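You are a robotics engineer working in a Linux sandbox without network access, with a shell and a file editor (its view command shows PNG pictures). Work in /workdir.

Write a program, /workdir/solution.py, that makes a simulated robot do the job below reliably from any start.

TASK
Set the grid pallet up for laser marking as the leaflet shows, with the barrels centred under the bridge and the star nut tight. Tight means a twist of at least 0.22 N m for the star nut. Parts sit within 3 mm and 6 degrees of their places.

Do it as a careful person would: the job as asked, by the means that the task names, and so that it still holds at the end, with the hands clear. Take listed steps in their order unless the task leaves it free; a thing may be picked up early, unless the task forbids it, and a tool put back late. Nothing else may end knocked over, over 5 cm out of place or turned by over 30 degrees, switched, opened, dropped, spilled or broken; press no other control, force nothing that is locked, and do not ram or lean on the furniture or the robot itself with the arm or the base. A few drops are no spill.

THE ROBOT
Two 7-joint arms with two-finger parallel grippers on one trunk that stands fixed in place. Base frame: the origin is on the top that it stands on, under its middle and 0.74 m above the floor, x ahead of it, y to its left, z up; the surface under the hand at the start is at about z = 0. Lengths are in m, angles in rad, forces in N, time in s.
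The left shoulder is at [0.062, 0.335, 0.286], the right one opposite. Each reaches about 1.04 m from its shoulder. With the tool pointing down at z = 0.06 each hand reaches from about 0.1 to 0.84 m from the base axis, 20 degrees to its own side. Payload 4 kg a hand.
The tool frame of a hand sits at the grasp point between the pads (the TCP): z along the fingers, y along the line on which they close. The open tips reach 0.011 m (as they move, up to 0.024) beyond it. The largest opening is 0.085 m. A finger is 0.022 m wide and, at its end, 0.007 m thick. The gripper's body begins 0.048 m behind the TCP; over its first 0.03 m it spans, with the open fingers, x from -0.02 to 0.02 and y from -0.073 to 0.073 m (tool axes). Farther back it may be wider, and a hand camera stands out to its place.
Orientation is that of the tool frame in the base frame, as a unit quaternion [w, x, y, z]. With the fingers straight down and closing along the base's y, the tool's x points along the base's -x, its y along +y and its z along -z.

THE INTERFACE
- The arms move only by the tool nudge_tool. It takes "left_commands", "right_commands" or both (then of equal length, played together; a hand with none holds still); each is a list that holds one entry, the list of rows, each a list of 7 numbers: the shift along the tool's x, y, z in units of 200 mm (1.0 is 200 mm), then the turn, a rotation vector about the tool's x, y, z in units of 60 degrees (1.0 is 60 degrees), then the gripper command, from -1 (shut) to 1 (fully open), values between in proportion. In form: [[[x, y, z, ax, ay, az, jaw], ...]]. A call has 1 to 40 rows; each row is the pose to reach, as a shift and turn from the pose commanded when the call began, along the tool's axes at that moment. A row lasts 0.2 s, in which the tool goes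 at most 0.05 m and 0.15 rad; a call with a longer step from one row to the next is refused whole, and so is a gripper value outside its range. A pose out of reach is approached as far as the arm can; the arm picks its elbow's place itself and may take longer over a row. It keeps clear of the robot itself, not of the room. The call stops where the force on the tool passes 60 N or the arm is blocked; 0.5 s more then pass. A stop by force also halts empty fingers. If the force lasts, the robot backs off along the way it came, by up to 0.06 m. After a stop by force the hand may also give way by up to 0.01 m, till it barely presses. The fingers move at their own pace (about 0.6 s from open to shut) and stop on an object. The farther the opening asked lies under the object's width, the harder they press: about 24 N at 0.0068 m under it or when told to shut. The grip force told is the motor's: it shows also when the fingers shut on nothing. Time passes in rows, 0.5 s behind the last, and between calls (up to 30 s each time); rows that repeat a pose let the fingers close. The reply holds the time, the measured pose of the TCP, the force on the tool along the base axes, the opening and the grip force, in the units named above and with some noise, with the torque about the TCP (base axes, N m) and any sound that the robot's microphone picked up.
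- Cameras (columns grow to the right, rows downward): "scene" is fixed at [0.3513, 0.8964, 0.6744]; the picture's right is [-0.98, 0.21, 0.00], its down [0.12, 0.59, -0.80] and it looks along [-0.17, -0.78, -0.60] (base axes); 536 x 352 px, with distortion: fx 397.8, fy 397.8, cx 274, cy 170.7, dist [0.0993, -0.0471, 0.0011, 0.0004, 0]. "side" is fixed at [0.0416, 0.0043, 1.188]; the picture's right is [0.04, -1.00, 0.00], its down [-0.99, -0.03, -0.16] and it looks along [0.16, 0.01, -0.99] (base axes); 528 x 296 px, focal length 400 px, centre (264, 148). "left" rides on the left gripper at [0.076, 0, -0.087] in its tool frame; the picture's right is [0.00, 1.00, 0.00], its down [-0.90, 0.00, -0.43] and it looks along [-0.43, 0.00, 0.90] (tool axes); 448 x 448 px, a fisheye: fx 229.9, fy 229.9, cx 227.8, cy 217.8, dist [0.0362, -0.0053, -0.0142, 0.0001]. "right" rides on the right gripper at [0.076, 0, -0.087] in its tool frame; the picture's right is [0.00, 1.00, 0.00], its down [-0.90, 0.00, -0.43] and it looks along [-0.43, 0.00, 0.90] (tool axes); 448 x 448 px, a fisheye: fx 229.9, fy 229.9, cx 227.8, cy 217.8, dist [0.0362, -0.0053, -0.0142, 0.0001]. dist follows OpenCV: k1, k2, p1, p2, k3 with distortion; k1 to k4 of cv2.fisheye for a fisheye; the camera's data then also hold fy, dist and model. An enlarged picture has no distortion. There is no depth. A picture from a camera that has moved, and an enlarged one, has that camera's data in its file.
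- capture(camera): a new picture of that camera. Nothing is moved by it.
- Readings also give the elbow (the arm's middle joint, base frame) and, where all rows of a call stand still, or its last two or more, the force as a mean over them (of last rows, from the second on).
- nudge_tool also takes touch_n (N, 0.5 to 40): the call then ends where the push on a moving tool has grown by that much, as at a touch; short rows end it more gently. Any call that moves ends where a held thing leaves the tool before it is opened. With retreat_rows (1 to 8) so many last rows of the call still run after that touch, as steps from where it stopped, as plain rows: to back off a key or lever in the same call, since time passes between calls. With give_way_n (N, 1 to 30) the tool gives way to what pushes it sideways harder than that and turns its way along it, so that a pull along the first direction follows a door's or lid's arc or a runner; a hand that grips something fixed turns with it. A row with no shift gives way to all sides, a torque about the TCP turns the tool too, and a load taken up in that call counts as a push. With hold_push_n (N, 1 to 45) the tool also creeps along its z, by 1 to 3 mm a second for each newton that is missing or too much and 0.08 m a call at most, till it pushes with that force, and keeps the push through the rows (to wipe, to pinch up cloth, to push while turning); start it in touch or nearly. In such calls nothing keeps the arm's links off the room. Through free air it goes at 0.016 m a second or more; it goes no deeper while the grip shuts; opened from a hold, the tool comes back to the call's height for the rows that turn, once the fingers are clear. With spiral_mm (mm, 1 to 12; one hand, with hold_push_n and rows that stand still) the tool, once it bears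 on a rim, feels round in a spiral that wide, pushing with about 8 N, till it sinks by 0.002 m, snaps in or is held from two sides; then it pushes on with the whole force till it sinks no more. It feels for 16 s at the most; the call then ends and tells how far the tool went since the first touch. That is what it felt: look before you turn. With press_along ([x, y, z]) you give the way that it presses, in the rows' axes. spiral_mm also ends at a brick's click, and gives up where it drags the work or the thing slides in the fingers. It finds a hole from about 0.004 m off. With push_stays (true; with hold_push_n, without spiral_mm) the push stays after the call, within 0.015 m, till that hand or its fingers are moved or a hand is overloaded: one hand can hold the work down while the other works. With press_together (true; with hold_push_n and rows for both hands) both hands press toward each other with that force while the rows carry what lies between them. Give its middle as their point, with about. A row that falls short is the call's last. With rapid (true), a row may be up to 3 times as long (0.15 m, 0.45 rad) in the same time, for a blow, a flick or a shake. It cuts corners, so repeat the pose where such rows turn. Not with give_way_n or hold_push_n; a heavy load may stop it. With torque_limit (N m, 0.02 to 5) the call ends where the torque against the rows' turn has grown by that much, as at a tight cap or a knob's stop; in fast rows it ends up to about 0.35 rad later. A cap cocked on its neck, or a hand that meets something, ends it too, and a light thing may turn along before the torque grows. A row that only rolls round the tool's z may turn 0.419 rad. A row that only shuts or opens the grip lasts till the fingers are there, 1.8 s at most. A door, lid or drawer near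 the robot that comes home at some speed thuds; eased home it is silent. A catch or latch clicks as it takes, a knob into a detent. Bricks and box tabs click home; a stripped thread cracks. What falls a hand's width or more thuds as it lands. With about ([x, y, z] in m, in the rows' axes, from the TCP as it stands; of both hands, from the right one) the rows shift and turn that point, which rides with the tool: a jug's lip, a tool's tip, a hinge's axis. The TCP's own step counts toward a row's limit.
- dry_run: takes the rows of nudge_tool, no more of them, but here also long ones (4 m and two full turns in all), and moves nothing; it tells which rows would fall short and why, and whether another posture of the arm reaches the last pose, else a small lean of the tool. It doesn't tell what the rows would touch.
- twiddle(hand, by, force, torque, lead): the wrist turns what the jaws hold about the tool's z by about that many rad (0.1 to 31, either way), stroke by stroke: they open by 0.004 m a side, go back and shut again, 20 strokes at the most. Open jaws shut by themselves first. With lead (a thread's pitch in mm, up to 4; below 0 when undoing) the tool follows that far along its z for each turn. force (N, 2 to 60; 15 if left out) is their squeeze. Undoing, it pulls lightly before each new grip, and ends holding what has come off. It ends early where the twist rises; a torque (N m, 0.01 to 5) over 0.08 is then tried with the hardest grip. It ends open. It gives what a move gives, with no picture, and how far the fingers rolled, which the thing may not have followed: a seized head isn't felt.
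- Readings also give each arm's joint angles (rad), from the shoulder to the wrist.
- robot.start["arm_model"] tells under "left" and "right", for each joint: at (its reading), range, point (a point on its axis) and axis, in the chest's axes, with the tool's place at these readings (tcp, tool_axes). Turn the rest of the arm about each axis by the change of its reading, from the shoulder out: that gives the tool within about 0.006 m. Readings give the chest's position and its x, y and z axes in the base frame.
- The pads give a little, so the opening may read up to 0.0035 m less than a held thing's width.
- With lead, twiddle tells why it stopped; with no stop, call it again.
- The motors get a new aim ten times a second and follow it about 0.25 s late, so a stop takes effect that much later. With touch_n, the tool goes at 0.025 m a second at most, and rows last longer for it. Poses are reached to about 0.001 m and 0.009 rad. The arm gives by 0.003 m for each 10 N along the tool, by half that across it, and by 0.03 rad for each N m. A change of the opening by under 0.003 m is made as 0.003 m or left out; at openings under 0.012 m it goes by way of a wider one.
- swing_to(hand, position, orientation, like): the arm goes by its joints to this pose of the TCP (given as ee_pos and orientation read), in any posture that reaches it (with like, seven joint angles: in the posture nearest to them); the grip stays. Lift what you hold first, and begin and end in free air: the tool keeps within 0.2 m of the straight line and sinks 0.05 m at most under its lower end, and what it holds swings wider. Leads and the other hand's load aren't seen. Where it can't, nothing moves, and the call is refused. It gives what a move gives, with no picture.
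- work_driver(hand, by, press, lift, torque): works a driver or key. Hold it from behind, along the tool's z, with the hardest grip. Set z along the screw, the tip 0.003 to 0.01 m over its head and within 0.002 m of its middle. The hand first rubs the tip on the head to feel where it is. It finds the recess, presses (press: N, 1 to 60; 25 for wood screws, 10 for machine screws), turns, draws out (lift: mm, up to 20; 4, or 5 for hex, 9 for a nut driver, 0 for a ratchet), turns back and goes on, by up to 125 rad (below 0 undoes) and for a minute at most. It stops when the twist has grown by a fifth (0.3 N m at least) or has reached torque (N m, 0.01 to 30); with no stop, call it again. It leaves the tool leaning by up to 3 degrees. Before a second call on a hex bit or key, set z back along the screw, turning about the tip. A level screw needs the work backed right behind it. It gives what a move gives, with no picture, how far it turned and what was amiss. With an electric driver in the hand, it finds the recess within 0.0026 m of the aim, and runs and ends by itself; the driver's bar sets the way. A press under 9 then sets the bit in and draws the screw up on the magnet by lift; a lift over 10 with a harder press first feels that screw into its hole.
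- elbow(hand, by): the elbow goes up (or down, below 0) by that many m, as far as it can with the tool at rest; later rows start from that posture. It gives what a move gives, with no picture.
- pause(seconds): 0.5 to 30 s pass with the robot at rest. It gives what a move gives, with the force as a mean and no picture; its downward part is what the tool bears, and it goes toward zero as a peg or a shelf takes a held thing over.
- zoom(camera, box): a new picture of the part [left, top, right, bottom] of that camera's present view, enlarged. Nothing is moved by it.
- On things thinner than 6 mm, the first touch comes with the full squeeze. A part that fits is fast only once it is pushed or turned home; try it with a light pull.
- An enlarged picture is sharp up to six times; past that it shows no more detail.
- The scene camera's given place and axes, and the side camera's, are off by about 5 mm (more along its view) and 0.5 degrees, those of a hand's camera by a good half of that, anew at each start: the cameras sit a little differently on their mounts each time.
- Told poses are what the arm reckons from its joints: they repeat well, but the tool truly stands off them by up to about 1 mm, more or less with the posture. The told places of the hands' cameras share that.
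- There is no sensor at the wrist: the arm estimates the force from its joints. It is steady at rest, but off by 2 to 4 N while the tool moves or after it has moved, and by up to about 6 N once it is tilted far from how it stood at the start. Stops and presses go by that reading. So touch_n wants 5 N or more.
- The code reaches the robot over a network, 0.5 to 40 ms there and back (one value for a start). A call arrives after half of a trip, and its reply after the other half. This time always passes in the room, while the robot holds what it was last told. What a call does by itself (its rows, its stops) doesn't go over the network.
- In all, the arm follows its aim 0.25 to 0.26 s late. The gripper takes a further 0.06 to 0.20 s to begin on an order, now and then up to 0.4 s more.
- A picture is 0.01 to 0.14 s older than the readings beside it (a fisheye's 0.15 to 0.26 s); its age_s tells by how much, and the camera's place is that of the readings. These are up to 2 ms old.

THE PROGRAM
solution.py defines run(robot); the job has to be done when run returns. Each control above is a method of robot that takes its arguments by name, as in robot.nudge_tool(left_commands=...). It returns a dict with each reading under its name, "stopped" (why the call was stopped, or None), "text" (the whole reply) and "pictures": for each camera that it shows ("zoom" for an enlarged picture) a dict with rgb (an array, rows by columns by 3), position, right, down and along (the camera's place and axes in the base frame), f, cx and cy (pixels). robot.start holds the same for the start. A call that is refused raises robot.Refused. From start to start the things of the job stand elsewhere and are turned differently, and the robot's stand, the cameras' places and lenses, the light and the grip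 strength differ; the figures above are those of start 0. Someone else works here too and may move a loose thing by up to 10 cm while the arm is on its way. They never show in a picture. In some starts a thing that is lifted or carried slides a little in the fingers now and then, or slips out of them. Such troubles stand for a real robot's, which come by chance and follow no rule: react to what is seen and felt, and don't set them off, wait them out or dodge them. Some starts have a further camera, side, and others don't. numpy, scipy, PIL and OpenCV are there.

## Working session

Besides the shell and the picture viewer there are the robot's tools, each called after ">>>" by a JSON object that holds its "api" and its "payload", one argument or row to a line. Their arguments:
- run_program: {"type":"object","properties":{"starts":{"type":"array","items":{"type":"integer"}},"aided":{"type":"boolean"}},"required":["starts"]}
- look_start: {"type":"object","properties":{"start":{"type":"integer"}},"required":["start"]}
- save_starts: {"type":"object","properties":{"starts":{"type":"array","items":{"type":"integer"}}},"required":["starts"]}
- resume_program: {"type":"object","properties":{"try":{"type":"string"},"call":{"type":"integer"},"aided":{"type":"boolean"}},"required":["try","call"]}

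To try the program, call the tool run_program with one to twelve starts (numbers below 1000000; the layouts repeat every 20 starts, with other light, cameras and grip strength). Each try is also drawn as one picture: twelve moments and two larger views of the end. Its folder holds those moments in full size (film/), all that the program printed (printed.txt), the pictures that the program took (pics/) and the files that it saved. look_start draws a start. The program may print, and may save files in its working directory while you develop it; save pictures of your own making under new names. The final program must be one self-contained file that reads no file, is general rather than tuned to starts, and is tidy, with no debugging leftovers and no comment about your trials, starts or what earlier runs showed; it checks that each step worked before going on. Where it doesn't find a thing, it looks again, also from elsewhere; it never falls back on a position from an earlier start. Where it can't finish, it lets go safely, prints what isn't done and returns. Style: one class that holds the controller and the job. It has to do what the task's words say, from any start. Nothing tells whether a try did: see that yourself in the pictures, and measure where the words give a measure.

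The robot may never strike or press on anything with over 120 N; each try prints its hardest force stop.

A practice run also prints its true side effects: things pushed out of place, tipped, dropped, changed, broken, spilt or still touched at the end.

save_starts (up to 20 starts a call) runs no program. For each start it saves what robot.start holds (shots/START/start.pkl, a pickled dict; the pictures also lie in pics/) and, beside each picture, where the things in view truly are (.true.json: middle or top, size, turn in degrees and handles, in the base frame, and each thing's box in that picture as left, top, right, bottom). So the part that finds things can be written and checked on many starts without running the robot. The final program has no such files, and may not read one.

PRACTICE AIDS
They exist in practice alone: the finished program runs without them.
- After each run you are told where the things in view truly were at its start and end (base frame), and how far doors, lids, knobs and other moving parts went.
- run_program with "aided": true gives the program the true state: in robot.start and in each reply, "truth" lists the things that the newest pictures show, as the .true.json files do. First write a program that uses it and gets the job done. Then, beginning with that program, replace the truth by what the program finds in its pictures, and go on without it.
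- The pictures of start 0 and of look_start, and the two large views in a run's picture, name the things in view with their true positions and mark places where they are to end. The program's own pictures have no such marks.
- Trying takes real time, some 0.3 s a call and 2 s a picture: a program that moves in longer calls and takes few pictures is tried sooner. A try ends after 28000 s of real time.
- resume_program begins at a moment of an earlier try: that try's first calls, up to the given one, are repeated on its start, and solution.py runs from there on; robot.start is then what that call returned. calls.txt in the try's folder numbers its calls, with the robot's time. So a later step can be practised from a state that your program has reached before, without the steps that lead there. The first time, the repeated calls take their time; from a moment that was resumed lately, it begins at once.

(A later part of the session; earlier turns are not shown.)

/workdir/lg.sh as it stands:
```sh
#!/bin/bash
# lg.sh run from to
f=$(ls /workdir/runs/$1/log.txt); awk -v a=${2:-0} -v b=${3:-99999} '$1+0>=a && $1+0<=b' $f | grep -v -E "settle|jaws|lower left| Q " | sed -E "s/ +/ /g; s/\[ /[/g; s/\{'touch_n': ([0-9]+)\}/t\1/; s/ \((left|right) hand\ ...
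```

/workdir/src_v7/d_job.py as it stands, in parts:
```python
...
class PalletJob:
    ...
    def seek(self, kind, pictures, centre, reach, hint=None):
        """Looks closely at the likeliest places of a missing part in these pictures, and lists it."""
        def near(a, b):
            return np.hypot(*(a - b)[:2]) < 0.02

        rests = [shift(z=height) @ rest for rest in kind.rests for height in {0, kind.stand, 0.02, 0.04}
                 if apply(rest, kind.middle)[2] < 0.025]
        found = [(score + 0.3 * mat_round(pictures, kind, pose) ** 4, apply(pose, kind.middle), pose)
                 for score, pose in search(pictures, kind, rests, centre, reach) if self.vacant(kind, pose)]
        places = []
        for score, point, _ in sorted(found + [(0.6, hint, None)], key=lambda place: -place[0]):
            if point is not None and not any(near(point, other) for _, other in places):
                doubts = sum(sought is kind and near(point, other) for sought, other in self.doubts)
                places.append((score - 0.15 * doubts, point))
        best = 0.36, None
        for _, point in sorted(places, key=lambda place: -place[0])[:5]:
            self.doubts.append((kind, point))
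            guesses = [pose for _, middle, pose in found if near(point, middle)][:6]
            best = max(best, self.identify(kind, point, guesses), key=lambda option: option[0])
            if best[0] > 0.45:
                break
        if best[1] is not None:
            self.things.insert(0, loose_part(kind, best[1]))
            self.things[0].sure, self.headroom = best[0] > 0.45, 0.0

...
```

```bash
cd /workdir && sed -i 's/score + 0.3 \* mat_round(pictures, kind, pose) \*\* 4/score + 0.15 * mat_round(pictures, kind, pose) ** 4/' src/d_job.py && grep -n "0.15 \* mat_round" src/d_job.py && awk 'length>110{print FILENAME": "FNR": "length}' src/*.py; ./build.sh; cat > chk.py <<'EOF'
# summary of twiddle end + not-done per run
import sys,glob,re
for d in sorted(glob.glob('runs/%s_*'%sys.argv[1])):
    p=open(d+'/printed.txt').read().strip()
    if p: print(d,p[:300])
EOF
```

```text
494:        found = [(score + 0.15 * mat_round(pictures, kind, pose) ** 4, apply(pose, kind.middle), pose)
1593 solution.py
```

>>> {"api": "run_program", "payload": {
  "starts": [263,264,265,266,267,268,269,270,271,272,273,274]
}}

```text
start 263: the program ran to its end; ended at 948 s after 450 calls; force stops 0; side effects: none; picture: runs/038_start263/film.png
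truly, at the start (base frame, m): locating pin middle [0.383, 0.249, 0.015], turned -160.0 degrees; locating pin middle [0.119, 0.452, 0.015], turned -119.0 degrees; locating pin middle [0.307, 0.509, 0.015], turned -27.0 degrees; locating pin middle [0.259, 0.319, 0.015], turned 68.0 degrees; sensor barrel middle [0.24, -0.297, 0.018], turned -90.0 degrees; sensor barrel middle [0.24, -0.349, 0.018], turned -90.0 degrees; plate nest middle [0.501, 0.417, 0.013], turned 51.0 degrees; vee block middle [0.009, 0.179, 0.014], turned 130.0 degrees; blank tag middle [0.243, -0.203, 0.016], turned -93.0 degrees; clamp bridge middle [0.463, -0.279, 0.01], turned -66.0 degrees; star nut middle [0.397, -0.184, 0.013], turned -143.0 degrees; leaflet middle [0.547, 0.018, 0.133], turned -87.0 degrees
truly, at the end (base frame, m): locating pin middle [0.34, -0.05, 0.023], turned -171.0 degrees; locating pin middle [0.26, 0.11, 0.023], turned 118.0 degrees; locating pin middle [0.26, 0.03, 0.023], turned -148.0 degrees; locating pin middle [0.34, 0.07, 0.023], turned 147.0 degrees; sensor barrel middle [0.339, 0.04, 0.052], turned -90.0 degrees; sensor barrel middle [0.339, -0.02, 0.052], turned -90.0 degrees; plate nest middle [0.26, 0.07, 0.033], turned -90.0 degrees; vee block middle [0.34, 0.01, 0.034], turned -90.0 degrees; blank tag middle [0.26, 0.07, 0.044], turned -90.0 degrees; clamp bridge middle [0.34, 0.01, 0.061], turned 90.0 degrees; star nut middle [0.34, 0.01, 0.083], turned 109.0 degrees

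start 264: the program ran to its end; ended at 818 s after 407 calls; force stops 0; side effects: none; picture: runs/038_start264/film.png
truly, at the start (base frame, m): locating pin middle [0.273, 0.055, 0.015], turned -17.0 degrees; locating pin middle [0.422, 0.149, 0.015], turned 48.0 degrees; locating pin middle [0.421, 0.111, 0.015], turned -90.0 degrees; locating pin middle [0.202, 0.06, 0.015], turned 31.0 degrees; sensor barrel middle [0.29, -0.447, 0.018], turned -90.0 degrees; sensor barrel middle [0.29, -0.499, 0.018], turned -90.0 degrees; plate nest middle [0.371, 0.287, 0.013], turned -167.0 degrees; vee block middle [0.068, 0.188, 0.014], turned 15.0 degrees; blank tag middle [0.286, -0.359, 0.016], turned -89.0 degrees; clamp bridge middle [0.488, -0.356, 0.01], turned 19.0 degrees; star nut middle [0.077, -0.133, 0.013], turned -111.0 degrees; leaflet middle [0.563, -0.011, 0.133], turned -89.0 degrees
truly, at the end (base frame, m): sensor barrel middle [0.39, -0.11, 0.052], turned -90.0 degrees; sensor barrel middle [0.39, -0.17, 0.052], turned -90.0 degrees; plate nest middle [0.31, -0.081, 0.033], turned -90.0 degrees; vee block middle [0.389, -0.14, 0.034], turned 90.0 degrees; blank tag middle [0.31, -0.081, 0.044], turned -90.0 degrees; clamp bridge middle [0.389, -0.139, 0.062], turned 90.0 degrees; star nut middle [0.39, -0.14, 0.083], turned 56.0 degrees

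start 265: the program ran to its end; ended at 864 s after 438 calls; force stops 0; side effects: none; picture: runs/038_start265/film.png
truly, at the start (base frame, m): locating pin middle [0.159, 0.211, 0.015], turned 159.0 degrees; locating pin middle [0.423, 0.171, 0.015], turned -138.0 degrees; locating pin middle [0.208, 0.379, 0.015], turned -129.0 degrees; locating pin middle [0.161, 0.122, 0.015], turned -19.0 degrees; sensor barrel middle [0.29, -0.347, 0.018], turned -90.0 degrees; sensor barrel middle [0.29, -0.399, 0.018], turned -90.0 degrees; plate nest middle [0.331, 0.253, 0.013], turned -106.0 degrees; vee block middle [0.47, 0.288, 0.014], turned -56.0 degrees; blank tag middle [0.289, -0.261, 0.016], turned -88.0 degrees; clamp bridge middle [0.192, -0.469, 0.01], turned -40.0 degrees; star nut middle [0.418, -0.25, 0.013], turned 52.0 degrees; leaflet middle [0.62, -0.057, 0.133], turned -91.0 degrees
truly, at the end (base frame, m): locating pin middle [0.31, 0.06, 0.023], turned -145.0 degrees; locating pin middle [0.39, 0.02, 0.023], turned 82.0 degrees; sensor barrel middle [0.39, -0.011, 0.052], turned -90.0 degrees; sensor barrel middle [0.39, -0.071, 0.052], turned -90.0 degrees; plate nest middle [0.31, 0.02, 0.033], turned -90.0 degrees; vee block middle [0.389, -0.041, 0.034], turned 90.0 degrees; blank tag middle [0.31, 0.019, 0.044], turned -90.0 degrees; clamp bridge middle [0.389, -0.04, 0.061], turned 90.0 degrees; star nut middle [0.39, -0.04, 0.083], turned -138.0 degrees

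start 266: the program ran to its end; ended at 1216 s after 552 calls; force stops 0; side effects: none; picture: runs/038_start266/film.png
truly, at the start (base frame, m): locating pin middle [0.092, 0.254, 0.015], turned 105.0 degrees; locating pin middle [0.186, 0.164, 0.015], turned -37.0 degrees; locating pin middle [0.343, 0.235, 0.015], turned 97.0 degrees; locating pin middle [0.263, 0.138, 0.015], turned -45.0 degrees; sensor barrel middle [0.29, -0.297, 0.018], turned -90.0 degrees; sensor barrel middle [0.29, -0.349, 0.018], turned -90.0 degrees; plate nest middle [0.2, 0.501, 0.013], turned -142.0 degrees; vee block middle [0.445, 0.262, 0.014], turned -120.0 degrees; blank tag middle [0.29, -0.203, 0.016], turned -90.0 degrees; clamp bridge middle [0.457, -0.204, 0.01], turned 76.0 degrees; star nut middle [0.389, -0.38, 0.013], turned -62.0 degrees; leaflet middle [0.614, 0.02, 0.133], turned -90.0 degrees
truly, at the end (base frame, m): locating pin middle [0.39, 0.07, 0.023], turned -152.0 degrees; sensor barrel middle [0.391, 0.039, 0.052], turned -90.0 degrees; sensor barrel middle [0.39, -0.021, 0.052], turned -90.0 degrees; plate nest middle [0.31, 0.069, 0.033], turned 90.0 degrees; vee block middle [0.39, 0.009, 0.034], turned 90.0 degrees; blank tag middle [0.31, 0.07, 0.044], turned -90.0 degrees; clamp bridge middle [0.39, 0.01, 0.061], turned 90.0 degrees; star nut middle [0.39, 0.01, 0.083], turned -12.0 degrees

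start 267: the program ran to its end; ended at 765 s after 379 calls; force stops 0; side effects: none; picture: runs/038_start267/film.png
truly, at the start (base frame, m): locating pin middle [0.309, 0.173, 0.015], turned 19.0 degrees; locating pin middle [0.137, 0.354, 0.015], turned 156.0 degrees; locating pin middle [0.334, 0.264, 0.015], turned 72.0 degrees; locating pin middle [0.259, 0.153, 0.015], turned -112.0 degrees; sensor barrel middle [0.29, -0.347, 0.018], turned -90.0 degrees; sensor barrel middle [0.29, -0.399, 0.018], turned -90.0 degrees; plate nest middle [0.39, 0.321, 0.013], turned 88.0 degrees; vee block middle [0.555, 0.308, 0.014], turned -80.0 degrees; blank tag middle [0.29, -0.253, 0.016], turned -90.0 degrees; clamp bridge middle [0.454, -0.431, 0.01], turned -13.0 degrees; star nut middle [0.179, -0.264, 0.013], turned 17.0 degrees; leaflet middle [0.583, -0.064, 0.133], turned -102.0 degrees
truly, at the end (base frame, m): locating pin middle [0.31, 0.06, 0.023], turned -125.0 degrees; locating pin middle [0.31, -0.02, 0.023], turned 82.0 degrees; sensor barrel middle [0.39, -0.01, 0.052], turned -90.0 degrees; sensor barrel middle [0.39, -0.07, 0.052], turned -90.0 degrees; plate nest middle [0.31, 0.019, 0.033], turned 90.0 degrees; vee block middle [0.39, -0.04, 0.034], turned 90.0 degrees; blank tag middle [0.311, 0.02, 0.044], turned -90.0 degrees; clamp bridge middle [0.39, -0.039, 0.061], turned 90.0 degrees; star nut middle [0.39, -0.04, 0.083], turned 165.0 degrees

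start 268: the program ran to its end; ended at 806 s after 404 calls; force stops 0; side effects: none; picture: runs/038_start268/film.png
truly, at the start (base frame, m): locating pin middle [0.404, 0.279, 0.015], turned 91.0 degrees; locating pin middle [0.2, 0.188, 0.015], turned -125.0 degrees; locating pin middle [0.377, 0.33, 0.015], turned 127.0 degrees; locating pin middle [0.233, 0.055, 0.015], turned 163.0 degrees; sensor barrel middle [0.29, -0.247, 0.018], turned -90.0 degrees; sensor barrel middle [0.29, -0.299, 0.018], turned -90.0 degrees; plate nest middle [0.457, 0.421, 0.013], turned 122.0 degrees; vee block middle [0.596, 0.422, 0.014], turned 70.0 degrees; blank tag middle [0.29, -0.153, 0.016], turned -90.0 degrees; clamp bridge middle [0.232, -0.03, 0.01], turned 130.0 degrees; star nut middle [0.107, -0.218, 0.013], turned 82.0 degrees; leaflet middle [0.597, 0.022, 0.133], turned -92.0 degrees
truly, at the end (base frame, m): locating pin middle [0.31, 0.08, 0.023], turned -10.0 degrees; locating pin middle [0.31, 0.16, 0.023], turned -1.0 degrees; locating pin middle [0.39, 0.0, 0.023], turned -96.0 degrees; sensor barrel middle [0.39, 0.09, 0.052], turned -90.0 degrees; sensor barrel middle [0.39, 0.03, 0.052], turned 90.0 degrees; plate nest middle [0.31, 0.12, 0.033], turned 90.0 degrees; vee block middle [0.39, 0.06, 0.034], turned -90.0 degrees; blank tag middle [0.31, 0.119, 0.044], turned -90.0 degrees; clamp bridge middle [0.391, 0.06, 0.061], turned 90.0 degrees; star nut middle [0.39, 0.06, 0.083], turned -76.0 degrees

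start 269: the program ran to its end; ended at 805 s after 371 calls; force stops 0; side effects: none; picture: runs/038_start269/film.png
truly, at the start (base frame, m): locating pin middle [0.14, 0.352, 0.015], turned -58.0 degrees; locating pin middle [0.224, 0.116, 0.015], turned 49.0 degrees; locating pin middle [0.219, 0.231, 0.015], turned -36.0 degrees; locating pin middle [0.101, 0.197, 0.015], turned -116.0 degrees; sensor barrel middle [0.29, -0.347, 0.018], turned -90.0 degrees; sensor barrel middle [0.29, -0.399, 0.018], turned -90.0 degrees; plate nest middle [0.354, 0.217, 0.013], turned -71.0 degrees; vee block middle [0.391, 0.396, 0.014], turned -145.0 degrees; blank tag middle [0.29, -0.253, 0.016], turned -90.0 degrees; clamp bridge middle [0.349, -0.149, 0.011], turned -2.0 degrees; star nut middle [0.151, -0.138, 0.013], turned -136.0 degrees; leaflet middle [0.569, 0.066, 0.133], turned -92.0 degrees
truly, at the end (base frame, m): locating pin middle [0.31, 0.06, 0.023], turned 21.0 degrees; locating pin middle [0.39, -0.1, 0.023], turned -105.0 degrees; sensor barrel middle [0.39, -0.01, 0.052], turned 90.0 degrees; sensor barrel middle [0.39, -0.07, 0.052], turned 90.0 degrees; plate nest middle [0.31, 0.02, 0.033], turned 90.0 degrees; vee block middle [0.39, -0.04, 0.034], turned 90.0 degrees; blank tag middle [0.31, 0.02, 0.044], turned -90.0 degrees; clamp bridge middle [0.39, -0.041, 0.061], turned 90.0 degrees; star nut middle [0.39, -0.04, 0.083], turned 102.0 degrees

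start 270: the program ran to its end; ended at 803 s after 414 calls; force stops 0; side effects: none; picture: runs/038_start270/film.png
truly, at the start (base frame, m): locating pin middle [0.464, 0.339, 0.015], turned 174.0 degrees; locating pin middle [0.507, 0.491, 0.015], turned -166.0 degrees; locating pin middle [0.455, 0.292, 0.015], turned -143.0 degrees; locating pin middle [0.546, 0.37, 0.015], turned 121.0 degrees; sensor barrel middle [0.29, -0.247, 0.018], turned -90.0 degrees; sensor barrel middle [0.29, -0.299, 0.018], turned -90.0 degrees; plate nest middle [0.309, 0.33, 0.013], turned -104.0 degrees; vee block middle [0.339, 0.553, 0.014], turned 73.0 degrees; blank tag middle [0.293, -0.162, 0.016], turned -87.0 degrees; clamp bridge middle [0.15, -0.074, 0.01], turned -35.0 degrees; star nut middle [0.162, -0.282, 0.013], turned -32.0 degrees; leaflet middle [0.61, 0.037, 0.133], turned -86.0 degrees
truly, at the end (base frame, m): locating pin middle [0.39, 0.12, 0.023], turned 97.0 degrees; locating pin middle [0.31, 0.16, 0.023], turned -105.0 degrees; sensor barrel middle [0.39, 0.09, 0.052], turned -90.0 degrees; sensor barrel middle [0.39, 0.03, 0.052], turned 90.0 degrees; plate nest middle [0.311, 0.12, 0.033], turned -90.0 degrees; vee block middle [0.39, 0.06, 0.034], turned 90.0 degrees; blank tag middle [0.311, 0.12, 0.044], turned -90.0 degrees; clamp bridge middle [0.391, 0.059, 0.061], turned 90.0 degrees; star nut middle [0.39, 0.06, 0.083], turned -136.0 degrees

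start 271: the program ran to its end; ended at 746 s after 359 calls; force stops 0; side effects: none; picture: runs/038_start271/film.png
truly, at the start (base frame, m): locating pin middle [0.314, -0.009, 0.015], turned -31.0 degrees; locating pin middle [0.474, -0.129, 0.015], turned -158.0 degrees; locating pin middle [0.413, -0.026, 0.015], turned 75.0 degrees; locating pin middle [0.09, -0.085, 0.015], turned -83.0 degrees; sensor barrel middle [0.29, -0.547, 0.018], turned -90.0 degrees; sensor barrel middle [0.29, -0.599, 0.018], turned -90.0 degrees; plate nest middle [0.108, 0.19, 0.013], turned -96.0 degrees; vee block middle [0.5, 0.147, 0.014], turned -4.0 degrees; blank tag middle [0.29, -0.453, 0.016], turned -90.0 degrees; clamp bridge middle [0.417, -0.67, 0.01], turned 171.0 degrees; star nut middle [0.427, -0.474, 0.013], turned -89.0 degrees; leaflet middle [0.599, -0.195, 0.133], turned -89.0 degrees
truly, at the end (base frame, m): locating pin middle [0.39, -0.3, 0.023], turned 71.0 degrees; sensor barrel middle [0.39, -0.21, 0.052], turned -90.0 degrees; sensor barrel middle [0.39, -0.27, 0.052], turned -90.0 degrees; plate nest middle [0.311, -0.18, 0.033], turned 90.0 degrees; vee block middle [0.39, -0.24, 0.034], turned -90.0 degrees; blank tag middle [0.311, -0.18, 0.044], turned 90.0 degrees; clamp bridge middle [0.39, -0.24, 0.061], turned 90.0 degrees; star nut middle [0.39, -0.24, 0.083], turned 102.0 degrees

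start 272: the program ran to its end; ended at 1109 s after 626 calls; force stops 0; side effects: none; picture: runs/038_start272/film.png
truly, at the start (base frame, m): locating pin middle [0.368, 0.249, 0.015], turned 99.0 degrees; locating pin middle [0.422, 0.042, 0.015], turned -127.0 degrees; locating pin middle [0.19, 0.293, 0.015], turned 22.0 degrees; locating pin middle [0.452, 0.18, 0.015], turned 106.0 degrees; sensor barrel middle [0.29, -0.447, 0.018], turned -90.0 degrees; sensor barrel middle [0.29, -0.499, 0.018], turned -90.0 degrees; plate nest middle [0.1, 0.12, 0.013], turned -27.0 degrees; vee block middle [0.406, 0.087, 0.014], turned -179.0 degrees; blank tag middle [0.29, -0.353, 0.016], turned -90.0 degrees; clamp bridge middle [0.382, -0.301, 0.01], turned 68.0 degrees; star nut middle [0.18, -0.385, 0.013], turned 5.0 degrees; leaflet middle [0.613, -0.121, 0.133], turned -92.0 degrees
truly, at the end (base frame, m): locating pin middle [0.39, -0.08, 0.023], turned -162.0 degrees; locating pin middle [0.31, -0.04, 0.023], turned 34.0 degrees; locating pin middle [0.39, -0.2, 0.023], turned 101.0 degrees; sensor barrel middle [0.391, -0.11, 0.052], turned -90.0 degrees; sensor barrel middle [0.39, -0.17, 0.052], turned -90.0 degrees; plate nest middle [0.311, -0.08, 0.033], turned -90.0 degrees; vee block middle [0.39, -0.14, 0.034], turned -90.0 degrees; blank tag middle [0.31, -0.08, 0.044], turned -90.0 degrees; clamp bridge middle [0.39, -0.141, 0.061], turned -90.0 degrees; star nut middle [0.39, -0.14, 0.083], turned 165.0 degrees

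start 273: the program ran to its end; ended at 734 s after 365 calls; force stops 0; side effects: none; picture: runs/038_start273/film.png
truly, at the start (base frame, m): locating pin middle [0.215, 0.056, 0.015], turned 77.0 degrees; locating pin middle [0.391, 0.188, 0.015], turned -19.0 degrees; locating pin middle [0.192, 0.26, 0.015], turned -96.0 degrees; locating pin middle [0.225, 0.164, 0.015], turned -63.0 degrees; sensor barrel middle [0.29, -0.297, 0.018], turned -90.0 degrees; sensor barrel middle [0.29, -0.349, 0.018], turned -90.0 degrees; plate nest middle [0.363, 0.405, 0.013], turned -143.0 degrees; vee block middle [0.493, 0.377, 0.014], turned -75.0 degrees; blank tag middle [0.29, -0.203, 0.016], turned -90.0 degrees; clamp bridge middle [0.393, -0.358, 0.01], turned -77.0 degrees; star nut middle [0.072, -0.109, 0.013], turned 38.0 degrees; leaflet middle [0.572, -0.076, 0.133], turned -90.0 degrees
truly, at the end (base frame, m): locating pin middle [0.31, 0.11, 0.023], turned -8.0 degrees; locating pin middle [0.39, -0.05, 0.023], turned -106.0 degrees; sensor barrel middle [0.39, 0.039, 0.052], turned -90.0 degrees; sensor barrel middle [0.39, -0.021, 0.052], turned -90.0 degrees; plate nest middle [0.31, 0.07, 0.033], turned -90.0 degrees; vee block middle [0.39, 0.009, 0.034], turned 90.0 degrees; blank tag middle [0.31, 0.069, 0.044], turned -90.0 degrees; clamp bridge middle [0.39, 0.01, 0.061], turned 90.0 degrees; star nut middle [0.39, 0.01, 0.083], turned -136.0 degrees

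start 274: the program ran to its end; ended at 796 s after 394 calls; force stops 0; side effects: none; picture: runs/038_start274/film.png
truly, at the start (base frame, m): locating pin middle [0.305, 0.121, 0.015], turned 77.0 degrees; locating pin middle [0.183, -0.17, 0.015], turned -94.0 degrees; locating pin middle [0.261, -0.097, 0.015], turned 159.0 degrees; locating pin middle [0.221, 0.113, 0.015], turned 149.0 degrees; sensor barrel middle [0.29, -0.447, 0.018], turned -90.0 degrees; sensor barrel middle [0.29, -0.499, 0.018], turned -90.0 degrees; plate nest middle [0.076, 0.145, 0.013], turned 59.0 degrees; vee block middle [0.457, 0.127, 0.014], turned 102.0 degrees; blank tag middle [0.291, -0.36, 0.016], turned -86.0 degrees; clamp bridge middle [0.16, -0.406, 0.01], turned 113.0 degrees; star nut middle [0.364, -0.293, 0.013], turned -108.0 degrees; leaflet middle [0.575, -0.263, 0.133], turned -88.0 degrees
truly, at the end (base frame, m): locating pin middle [0.39, -0.08, 0.023], turned 133.0 degrees; sensor barrel middle [0.39, -0.11, 0.052], turned -90.0 degrees; sensor barrel middle [0.39, -0.17, 0.052], turned -90.0 degrees; plate nest middle [0.31, -0.08, 0.033], turned 90.0 degrees; vee block middle [0.39, -0.14, 0.034], turned 90.0 degrees; blank tag middle [0.31, -0.08, 0.044], turned -90.0 degrees; clamp bridge middle [0.39, -0.139, 0.061], turned -90.0 degrees; star nut middle [0.39, -0.14, 0.083], turned 107.0 degrees
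```

```bash
cd /workdir; python3 sm.py 038 | cut -c1-600; ./lg.sh 038_start272 100 900 170 | grep -E "plan|locate|LOST|nudge|sought|SEEK|SLIP|ASIDE|PUT" | grep -v "t8 -> \[" | grep -v "FINAL cost 0" | head -50
```

```text
038_start263 put 11 elb 0 t 948.4 STOP@343 TRAVEL:False@345 SLIP:tag@345 LOST:tag@346 loc.91 DET@394 LOST:tag@415 loc.95 DET@456 LOST:tag@485 loc.85 
038_start264 put 11 elb 0.32 t 817.6 LOST:nes@301 loc.73 SPIRAL@583 
038_start265 put 11 elb 0 t 864.1 SPIRAL@136 LOST:blo@269 loc.59 SPIRAL@624 
038_start266 put 11 elb 0 t 1216.5 STOP@128 TRAVEL:False@129 SLIP:pin@129 LOST:pin@131 loc.36 STOP@230 TRAVEL:False@233 SLIP:pin@233 LOST:pin@234 loc.28 loc.15 loc.26 loc.29 loc.22 loc.32 loc.13 loc.15 loc.26 loc.58 DET@645 
038_start267 put 11 elb 0.23 t 764.9 PUSH@279 SPIRAL@532 
038_start268 put 11 elb 0 t 806.0 LOST:blo@279 loc.59 
038_start269 put 11 elb 0.29 t 804.6 LOST:blo@255 loc.47 
038_start270 put 11 elb 0 t 802.6 STOP@222 TRAVEL:False@225 SLIP:pin@225 LOST:pin@226 loc.67 DET@530 
038_start271 put 11 elb 0 t 746.1 SPIRAL@358 
038_start272 put 12 elb 0.2 t 1109.1 SPIRAL@353 LOST:bar@619 loc.73 DET@825 
038_start273 put 11 elb 0 t 733.7  
038_start274 put 11 elb 0.26 t 796.2 LOST:nes@312 loc.73 
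 138.4 nudge t6 -> row 12: TOUCH [390.4 -79.4 50. ] F [0.8, 0.5, 1.7] w 12.0 
 145.8 PUT locating pin tries 2
 170.4 nudge t6 -> row 12: TOUCH [390.1 -199.8 49.9] F [-1.0, 0.7, 1.1] w 12.0 
 177.8 PUT locating pin tries 2
 177.8 plan locating pin FINAL cost 1.6 right lean 0.12>0.12 w 12 open 32 grip [0. 2.2 45.1] q7 -0.5 -0.1 cpu 1.4
 183.3 plan locating pin FINAL cost 1.5 right lean 0.12>0.12 w 12 open 32 grip [0. 2.2 45.1] q7 -0.5 -0.1 cpu 1.4
 199.7 nudge t6 -> row 12: TOUCH [311.7 -118. 53.3] F [-0.5, 0.2, 1.3] w 12.0 
 207.1 PUT locating pin tries 2
 228.4 nudge t6 -> row 12: TOUCH [310.4 -39.3 49.5] F [0.2, -0.6, 2.7] w 11.5 
 236.3 PUT locating pin tries 2
 236.3 plan vee block FINAL cost 1.0 right lean -0.00>-0.00 w 40 open 60 grip [0. 0. 29.2] q7 0.8 -1.1 cpu 0.2
 258.3 nudge t6 -> row 39: TOUCH [390. -138.9 49.2] F [0.1, -0.8, -1.7] w 40.1 
 271.1 plan vee block FINAL cost 1.3 right lean -0.00>0.00 w 40 open 60 grip [0. -0. 29.2] q7 -1.0 -1.1 cpu 0.2
 273.7 plan vee block FINAL cost 1.3 right lean -0.00>0.00 w 40 open 60 grip [0. 0. 29.2] q7 -1.1 -1.0 cpu 0.2
 288.2 nudge t6 -> row 39: TOUCH [391. -139. 49.3] F [-0.3, 0.3, -1.7] w 40.1 
 301.2 plan vee block FINAL cost 1.1 right lean -0.00>0.00 w 40 open 60 grip [0. -0. 33.2] q7 -1.1 -1.1 cpu 0.4
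 304.1 plan vee block FINAL cost 1.1 right lean -0.00>0.00 w 40 open 60 grip [0. -0. 33.2] q7 -1.1 -1.0 cpu 0.4
 318.9 nudge t6 -> row 39: TOUCH [390.6 -139.1 53.3] F [0.0, -0.8, -3.2] w 40.1 
 331.9 plan vee block FINAL cost 1.4 right lean -0.00>0.00 w 40 open 60 grip [15. 0. 29.2] q7 -1.0 -1.0 cpu 0.5
 335.3 plan vee block FINAL cost 1.4 right lean -0.00>0.00 w 40 open 60 grip [15. 0. 29.2] q7 -1.0 -1.0 cpu 0.5
 352.1 nudge t6 -> row 6: TOUCH [390.6 -121.9 114.9] F [0.2, -0.6, -3.0] w 40.1 
 353.8 nudge_tool [390.4 -125.5 48.7] F [0.6, -0.7, -3.4] w 40.1 stopped in row 2: it sank and bears again, or is held from two [('he first touch', [0.0, -0.0037, -0.0659
 362.1 nudge t6 -> row 3: TOUCH [390.4 -125.5 48.7] F [0.0, -1.5, -3.0] w 40.1 
 367.7 PUT vee block tries 5
 391.7 nudge t6 -> row 14: TOUCH [310.6 -80.5 47.7] F [-0.9, -0.1, -0.4] w 37.9 
 399.9 PUT plate nest tries 2
 399.9 plan blank tag FINAL cost 2.2 left lean -0.12>-0.12 w 50 open 70 grip [-1.8 0. 16.8] q7 0.4 0.7 cpu 0.2
 415.0 plan blank tag FINAL cost 1.5 left lean -0.12>-0.12 w 50 open 70 grip [-1.8 0. 16.8] q7 0.4 0.7 cpu 0.1
 434.9 nudge t6 -> row 8: TOUCH [310. -78.9 60.3] F [0.0, 2.0, 0.8] w 49.9 
 441.6 PUT blank tag tries 2
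 441.6 plan sensor barrel FINAL cost 3.2 right lean 0.25>0.25 w 18 open 38 grip [30.4 -0. 21.9] q7 -0.4 0.3 cpu 1.3
 453.8 plan sensor barrel FINAL cost 3.0 right lean 0.25>0.25 w 18 open 38 grip [30.4 0. 21.9] q7 -0.3 0.3 cpu 1.2
 473.2 nudge t6 -> row 9: TOUCH [422.7 -169.1 74.9] F [-0.9, 0.7, 1.0] w 18.0 
 480.2 plan sensor barrel FINAL cost 3.5 right lean 0.25>0.25 w 18 open 38 grip [30.5 0. 21.9] q7 0.3 0.3 cpu 3.0
 485.6 plan sensor barrel FINAL cost 3.5 right lean 0.25>0.25 w 18 open 38 grip [30.5 0. 21.9] q7 0.3 0.3 cpu 3.1
 504.4 nudge t6 -> row 9: TOUCH [421.9 -169.4 74.6] F [0.4, -0.5, 1.3] w 17.5 
 511.4 plan sensor barrel FINAL cost 4.0 left lean -0.25>-0.25 w 18 open 38 grip [-30.4 0. 21.9] q7 -1.4 -1.4 cpu 3.3
 527.3 plan sensor barrel FINAL cost 3.5 left lean -0.40>-0.40 w 18 open 38 grip [-33. 0. 22.3] q7 -1.6 -1.6 cpu 3.3
 545.0 nudge t6 -> row 10: TOUCH [356.5 -170.2 74.8] F [0.2, 2.3, -1.1] w 17.5 
 552.0 PUT sensor barrel tries 4
 552.0 plan sensor barrel FINAL cost 3.3 right lean 0.25>0.25 w 18 open 38 grip [30.4 -0. 21.9] q7 -0.3 0.4 cpu 1.1
 564.8 plan sensor barrel FINAL cost 3.0 right lean 0.25>0.25 w 18 open 38 grip [30.4 0. 21.9] q7 -0.2 0.4 cpu 0.9
 583.9 nudge t6 -> row 9: TOUCH [422.1 -109.5 74.8] F [0.2, 0.1, 2.4] w 18.0 
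 590.5 PUT sensor barrel tries 2
 619.2 LOST sensor barrel at [391.8 -169. 52.7]
 632.5 SEEK#0 sensor barrel truth []
 646.3 locate#90 barrel at [391.8 -169. 52.7] share 0.73 [391.8 -169.8 53.5] yaw 0.5 tilt 10.0
 646.3 sought ba[391 -169 53] nu[181 -386 12] br[383 -300 9]
 646.3 plan sensor barrel FINAL cost 4.5 right lean 0.25>0.25 w 18 open 38 grip [22.4 0. 21.9] q7 0.3 0.3 cpu 3.4
 662.4 plan sensor barrel FINAL cost 4.4 right lean 0.25>0.25 w 18 open 38 grip [22.4 0. 21.9] q7 0.3 0.3 cpu 3.0
```

```bash
cd /workdir && ./lg.sh 038_start272 0 112 150 | grep -E "pallet share|parts"; ./lg.sh 038_start272 236 275 150 | grep -E "fit#"; ./lg.sh 038_start272 455 484 150 | grep -E "fit#"; ./lg.sh 038_start272 590 620 150 | grep -E "x3"; echo; ./lg.sh 038_start263 340 545 170 | grep -E "plan|locate|LOST|nudge|sought|SLIP|ASIDE|PUT"; grep jaws runs/038_start263/log.txt | awk '$1>394 && $1<490'
```

```text
 53.3 fit#0 pallet share 0.97 step [-2.7 -0.4 0.2 2.2 2.9 -22.6] 
 57.5 fit#1 pallet share 0.94 step [-0.2 -1.1 0.3 -1.8 2.1 -23.1] 
 65.3 fit#2 pallet share 0.95 step [-0.4 4.2 0.1 2.5 -3.8 -23.3] 
 69.3 fit#3 pallet share 0.96 step [2.5 3.6 0.3 1.3 -5.2 -22.9] 
 83.8 fit#4 pallet share 0.95 step [2. -0.1 -2.7 5.9 0.4 -30.4] 
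 88.0 fit#5 pallet share 0.93 step [2. 1.6 -3. 3.1 1.2 -30.6] 
 95.8 fit#6 pallet share 0.91 step [-5. -0.8 -3.2 -6.7 -2.5 -30.8] 
 100.0 fit#7 pallet share 0.93 step [-6. 0.5 -2.8 -6.3 3.7 -30.9] 
 100.0 parts bl[405 85 14] ne[101 119 13] ta[291 -352 15] nu[181 -386 12] ba[291 -498 18] ba[291 -446 18] br[383 -300 9] pi[369 249 15] pi[453 179 15]
 236.3 fit#27 ng pin share 0.77 step [0. 0.2 0. -0. 0.1 -0. ] [310.5 -40.2 23.2] yaw 0.3 tilt 0.0
 240.4 fit#28 block share 0.87 step [1. 1.5 -0.2 0.1 -0.5 -33.1] [406. 86.5 13.8] yaw 1.2 tilt 0.0
 247.4 fit#29 block share 0.86 step [-0.4 -0.3 -0. 0.1 0.5 0.6] [405.6 86.2 13.8] yaw 1.2 tilt 0.0
 253.6 fit#30 block share 0.81 step [0.4 0. -0.4 0.1 3.1 6.4] [390.4 -139.4 118.5] yaw 90.1 tilt 0.2
 254.8 fit#31 pallet share 0.93 step [0.2 -0.4 0.4 0.2 0. -0.1] 
 271.1 fit#32 block share 0.80 step [-0.1 0.7 -0.1 0.4 0. -1.4] [391. -139.1 33.9] yaw 90.1 tilt 0.0
 273.7 fit#33 block share 0.81 step [0. -0.3 -0.1 0.4 0. 0.2] [391. -139.3 33.8] yaw 90.1 tilt 0.0
 461.3 fit#59 barrel share 0.71 step [-0.9 -1. -0. -0. -0.2 -16.2] [289.4 -500.4 17.9] yaw -0.7 tilt 0.0
 468.2 fit#60 barrel share 0.75 step [0.3 -0.2 0.3 0. -2.1 -3.8] [392.7 -169.6 77.1] yaw -0.1 tilt 0.3
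 469.4 fit#61 pallet share 0.94 step [-0.8 -1.4 0.4 0.9 -0.1 1.2] 
 480.2 fit#62 barrel share 0.82 step [1.1 1.1 -0.1 0. -0.9 -3. ] [391.3 -169.7 53.3] yaw 0.1 tilt 0.1
 605.4 fit#81 nk tag x3 share 0.86 step [1.4 0.7 0.6 4.1 -21.9 10.1] [311.2 -79.6 44.3] yaw -89.7 tilt 1.3
 605.4 fit#85 barrel x3 share 0.77 step [1.5 1.3 -0.1 0.6 2.8 7.4] [390.9 -169.1 52.9] yaw 0.4 tilt 0.2
 619.2 fit#89 barrel x3 share 0.73 step [0.9 0. -0.2 -1.9 -3.1 0.9] [391.8 -169. 52.7] yaw 0.5 tilt 0.1

 343.6 nudge {} -> row 6: the held thing left the tool [261.3 -123.9 60.9] F [0.4, 0.6, 0.0] w 0.0 
 345.3 SLIP blank tag tool [261.3 -123.9 60.9]
 346.8 LOST blank tag at [259.2 70.3 43.5]
 394.1 locate#40 nk tag at [265.3 -161.9 15.5] share 0.91 [267. -161.1 12.8] yaw 93.3 tilt 26.7
 394.1 sought ta[267 -161 12]T0t nu[399 -181 12] ba[241 -345 18] 
 394.1 plan blank tag DETOUR [120. -108.] cost 8.9 left lean -0.00>-0.00 w 50 open 70 grip [0. -0. 21.7] q7 0.3 0.1 cpu 2.5
 404.3 plan blank tag DETOUR [120. -108.] cost 8.7 left lean -0.00>-0.00 w 50 open 70 grip [0. -0. 21.7] q7 0.3 0.1 cpu 2.8
 408.8 nudge t8 -> [268. -160.9 30.3] F [0.9, 0.1, 0.8] w 70.4 
 415.4 LOST blank tag at [267.1 -161. 12.8]
 456.4 locate#46 nk tag at [291.1 -159. 1.5] share 0.95 [292.6 -159.6 5.1] yaw -88.6 tilt 7.2
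 456.4 sought ta[292 -159 5]T0t nu[399 -181 12] ba[241 -345 18] 
 456.4 plan blank tag DETOUR [120. -108.] cost 10.5 left lean -0.00>0.00 w 50 open 70 grip [0. 0. 24.] q7 0.4 0.1 cpu 2.7
 474.2 plan blank tag DETOUR [120. -108.] cost 9.7 left lean -0.00>0.00 w 50 open 70 grip [0. 0. 23.9] q7 0.4 0.1 cpu 2.6
 478.8 nudge t8 -> row 7: TOUCH [292.6 -158.8 29.5] F [2.0, 0.6, 2.4] w 70.4 
 485.2 LOST blank tag at [292. -159.4 5.1]
 521.0 locate#56 nk tag at [294. -161.4 1.5] share 0.85 [295.4 -160.9 2.6] yaw 90.7 tilt 0.4
 521.0 sought ta[295 -160 1] nu[399 -181 12] ba[241 -345 18] ba[
 521.0 plan blank tag FINAL cost 5.0 left lean -0.00>0.00 w 50 open 70 grip [-35. 0. 21.5] q7 0.5 0.7 cpu 0.2
 535.8 plan blank tag FINAL cost 4.2 left lean -0.00>-0.00 w 50 open 70 grip [-35. 0. 21.3] q7 0.4 0.7 cpu 0.1
 539.3 nudge t8 -> [294. -126. 19.5] F [1.6, 1.1, 0.6] w 70.4 
 412.8    jaws 0.0 -> 0.0 N 24.2
 414.3    jaws 70.0 -> 70.4 N 0.1
 482.6    jaws 0.0 -> 0.0 N 21.6
 484.1    jaws 70.0 -> 70.4 N 0.0
```

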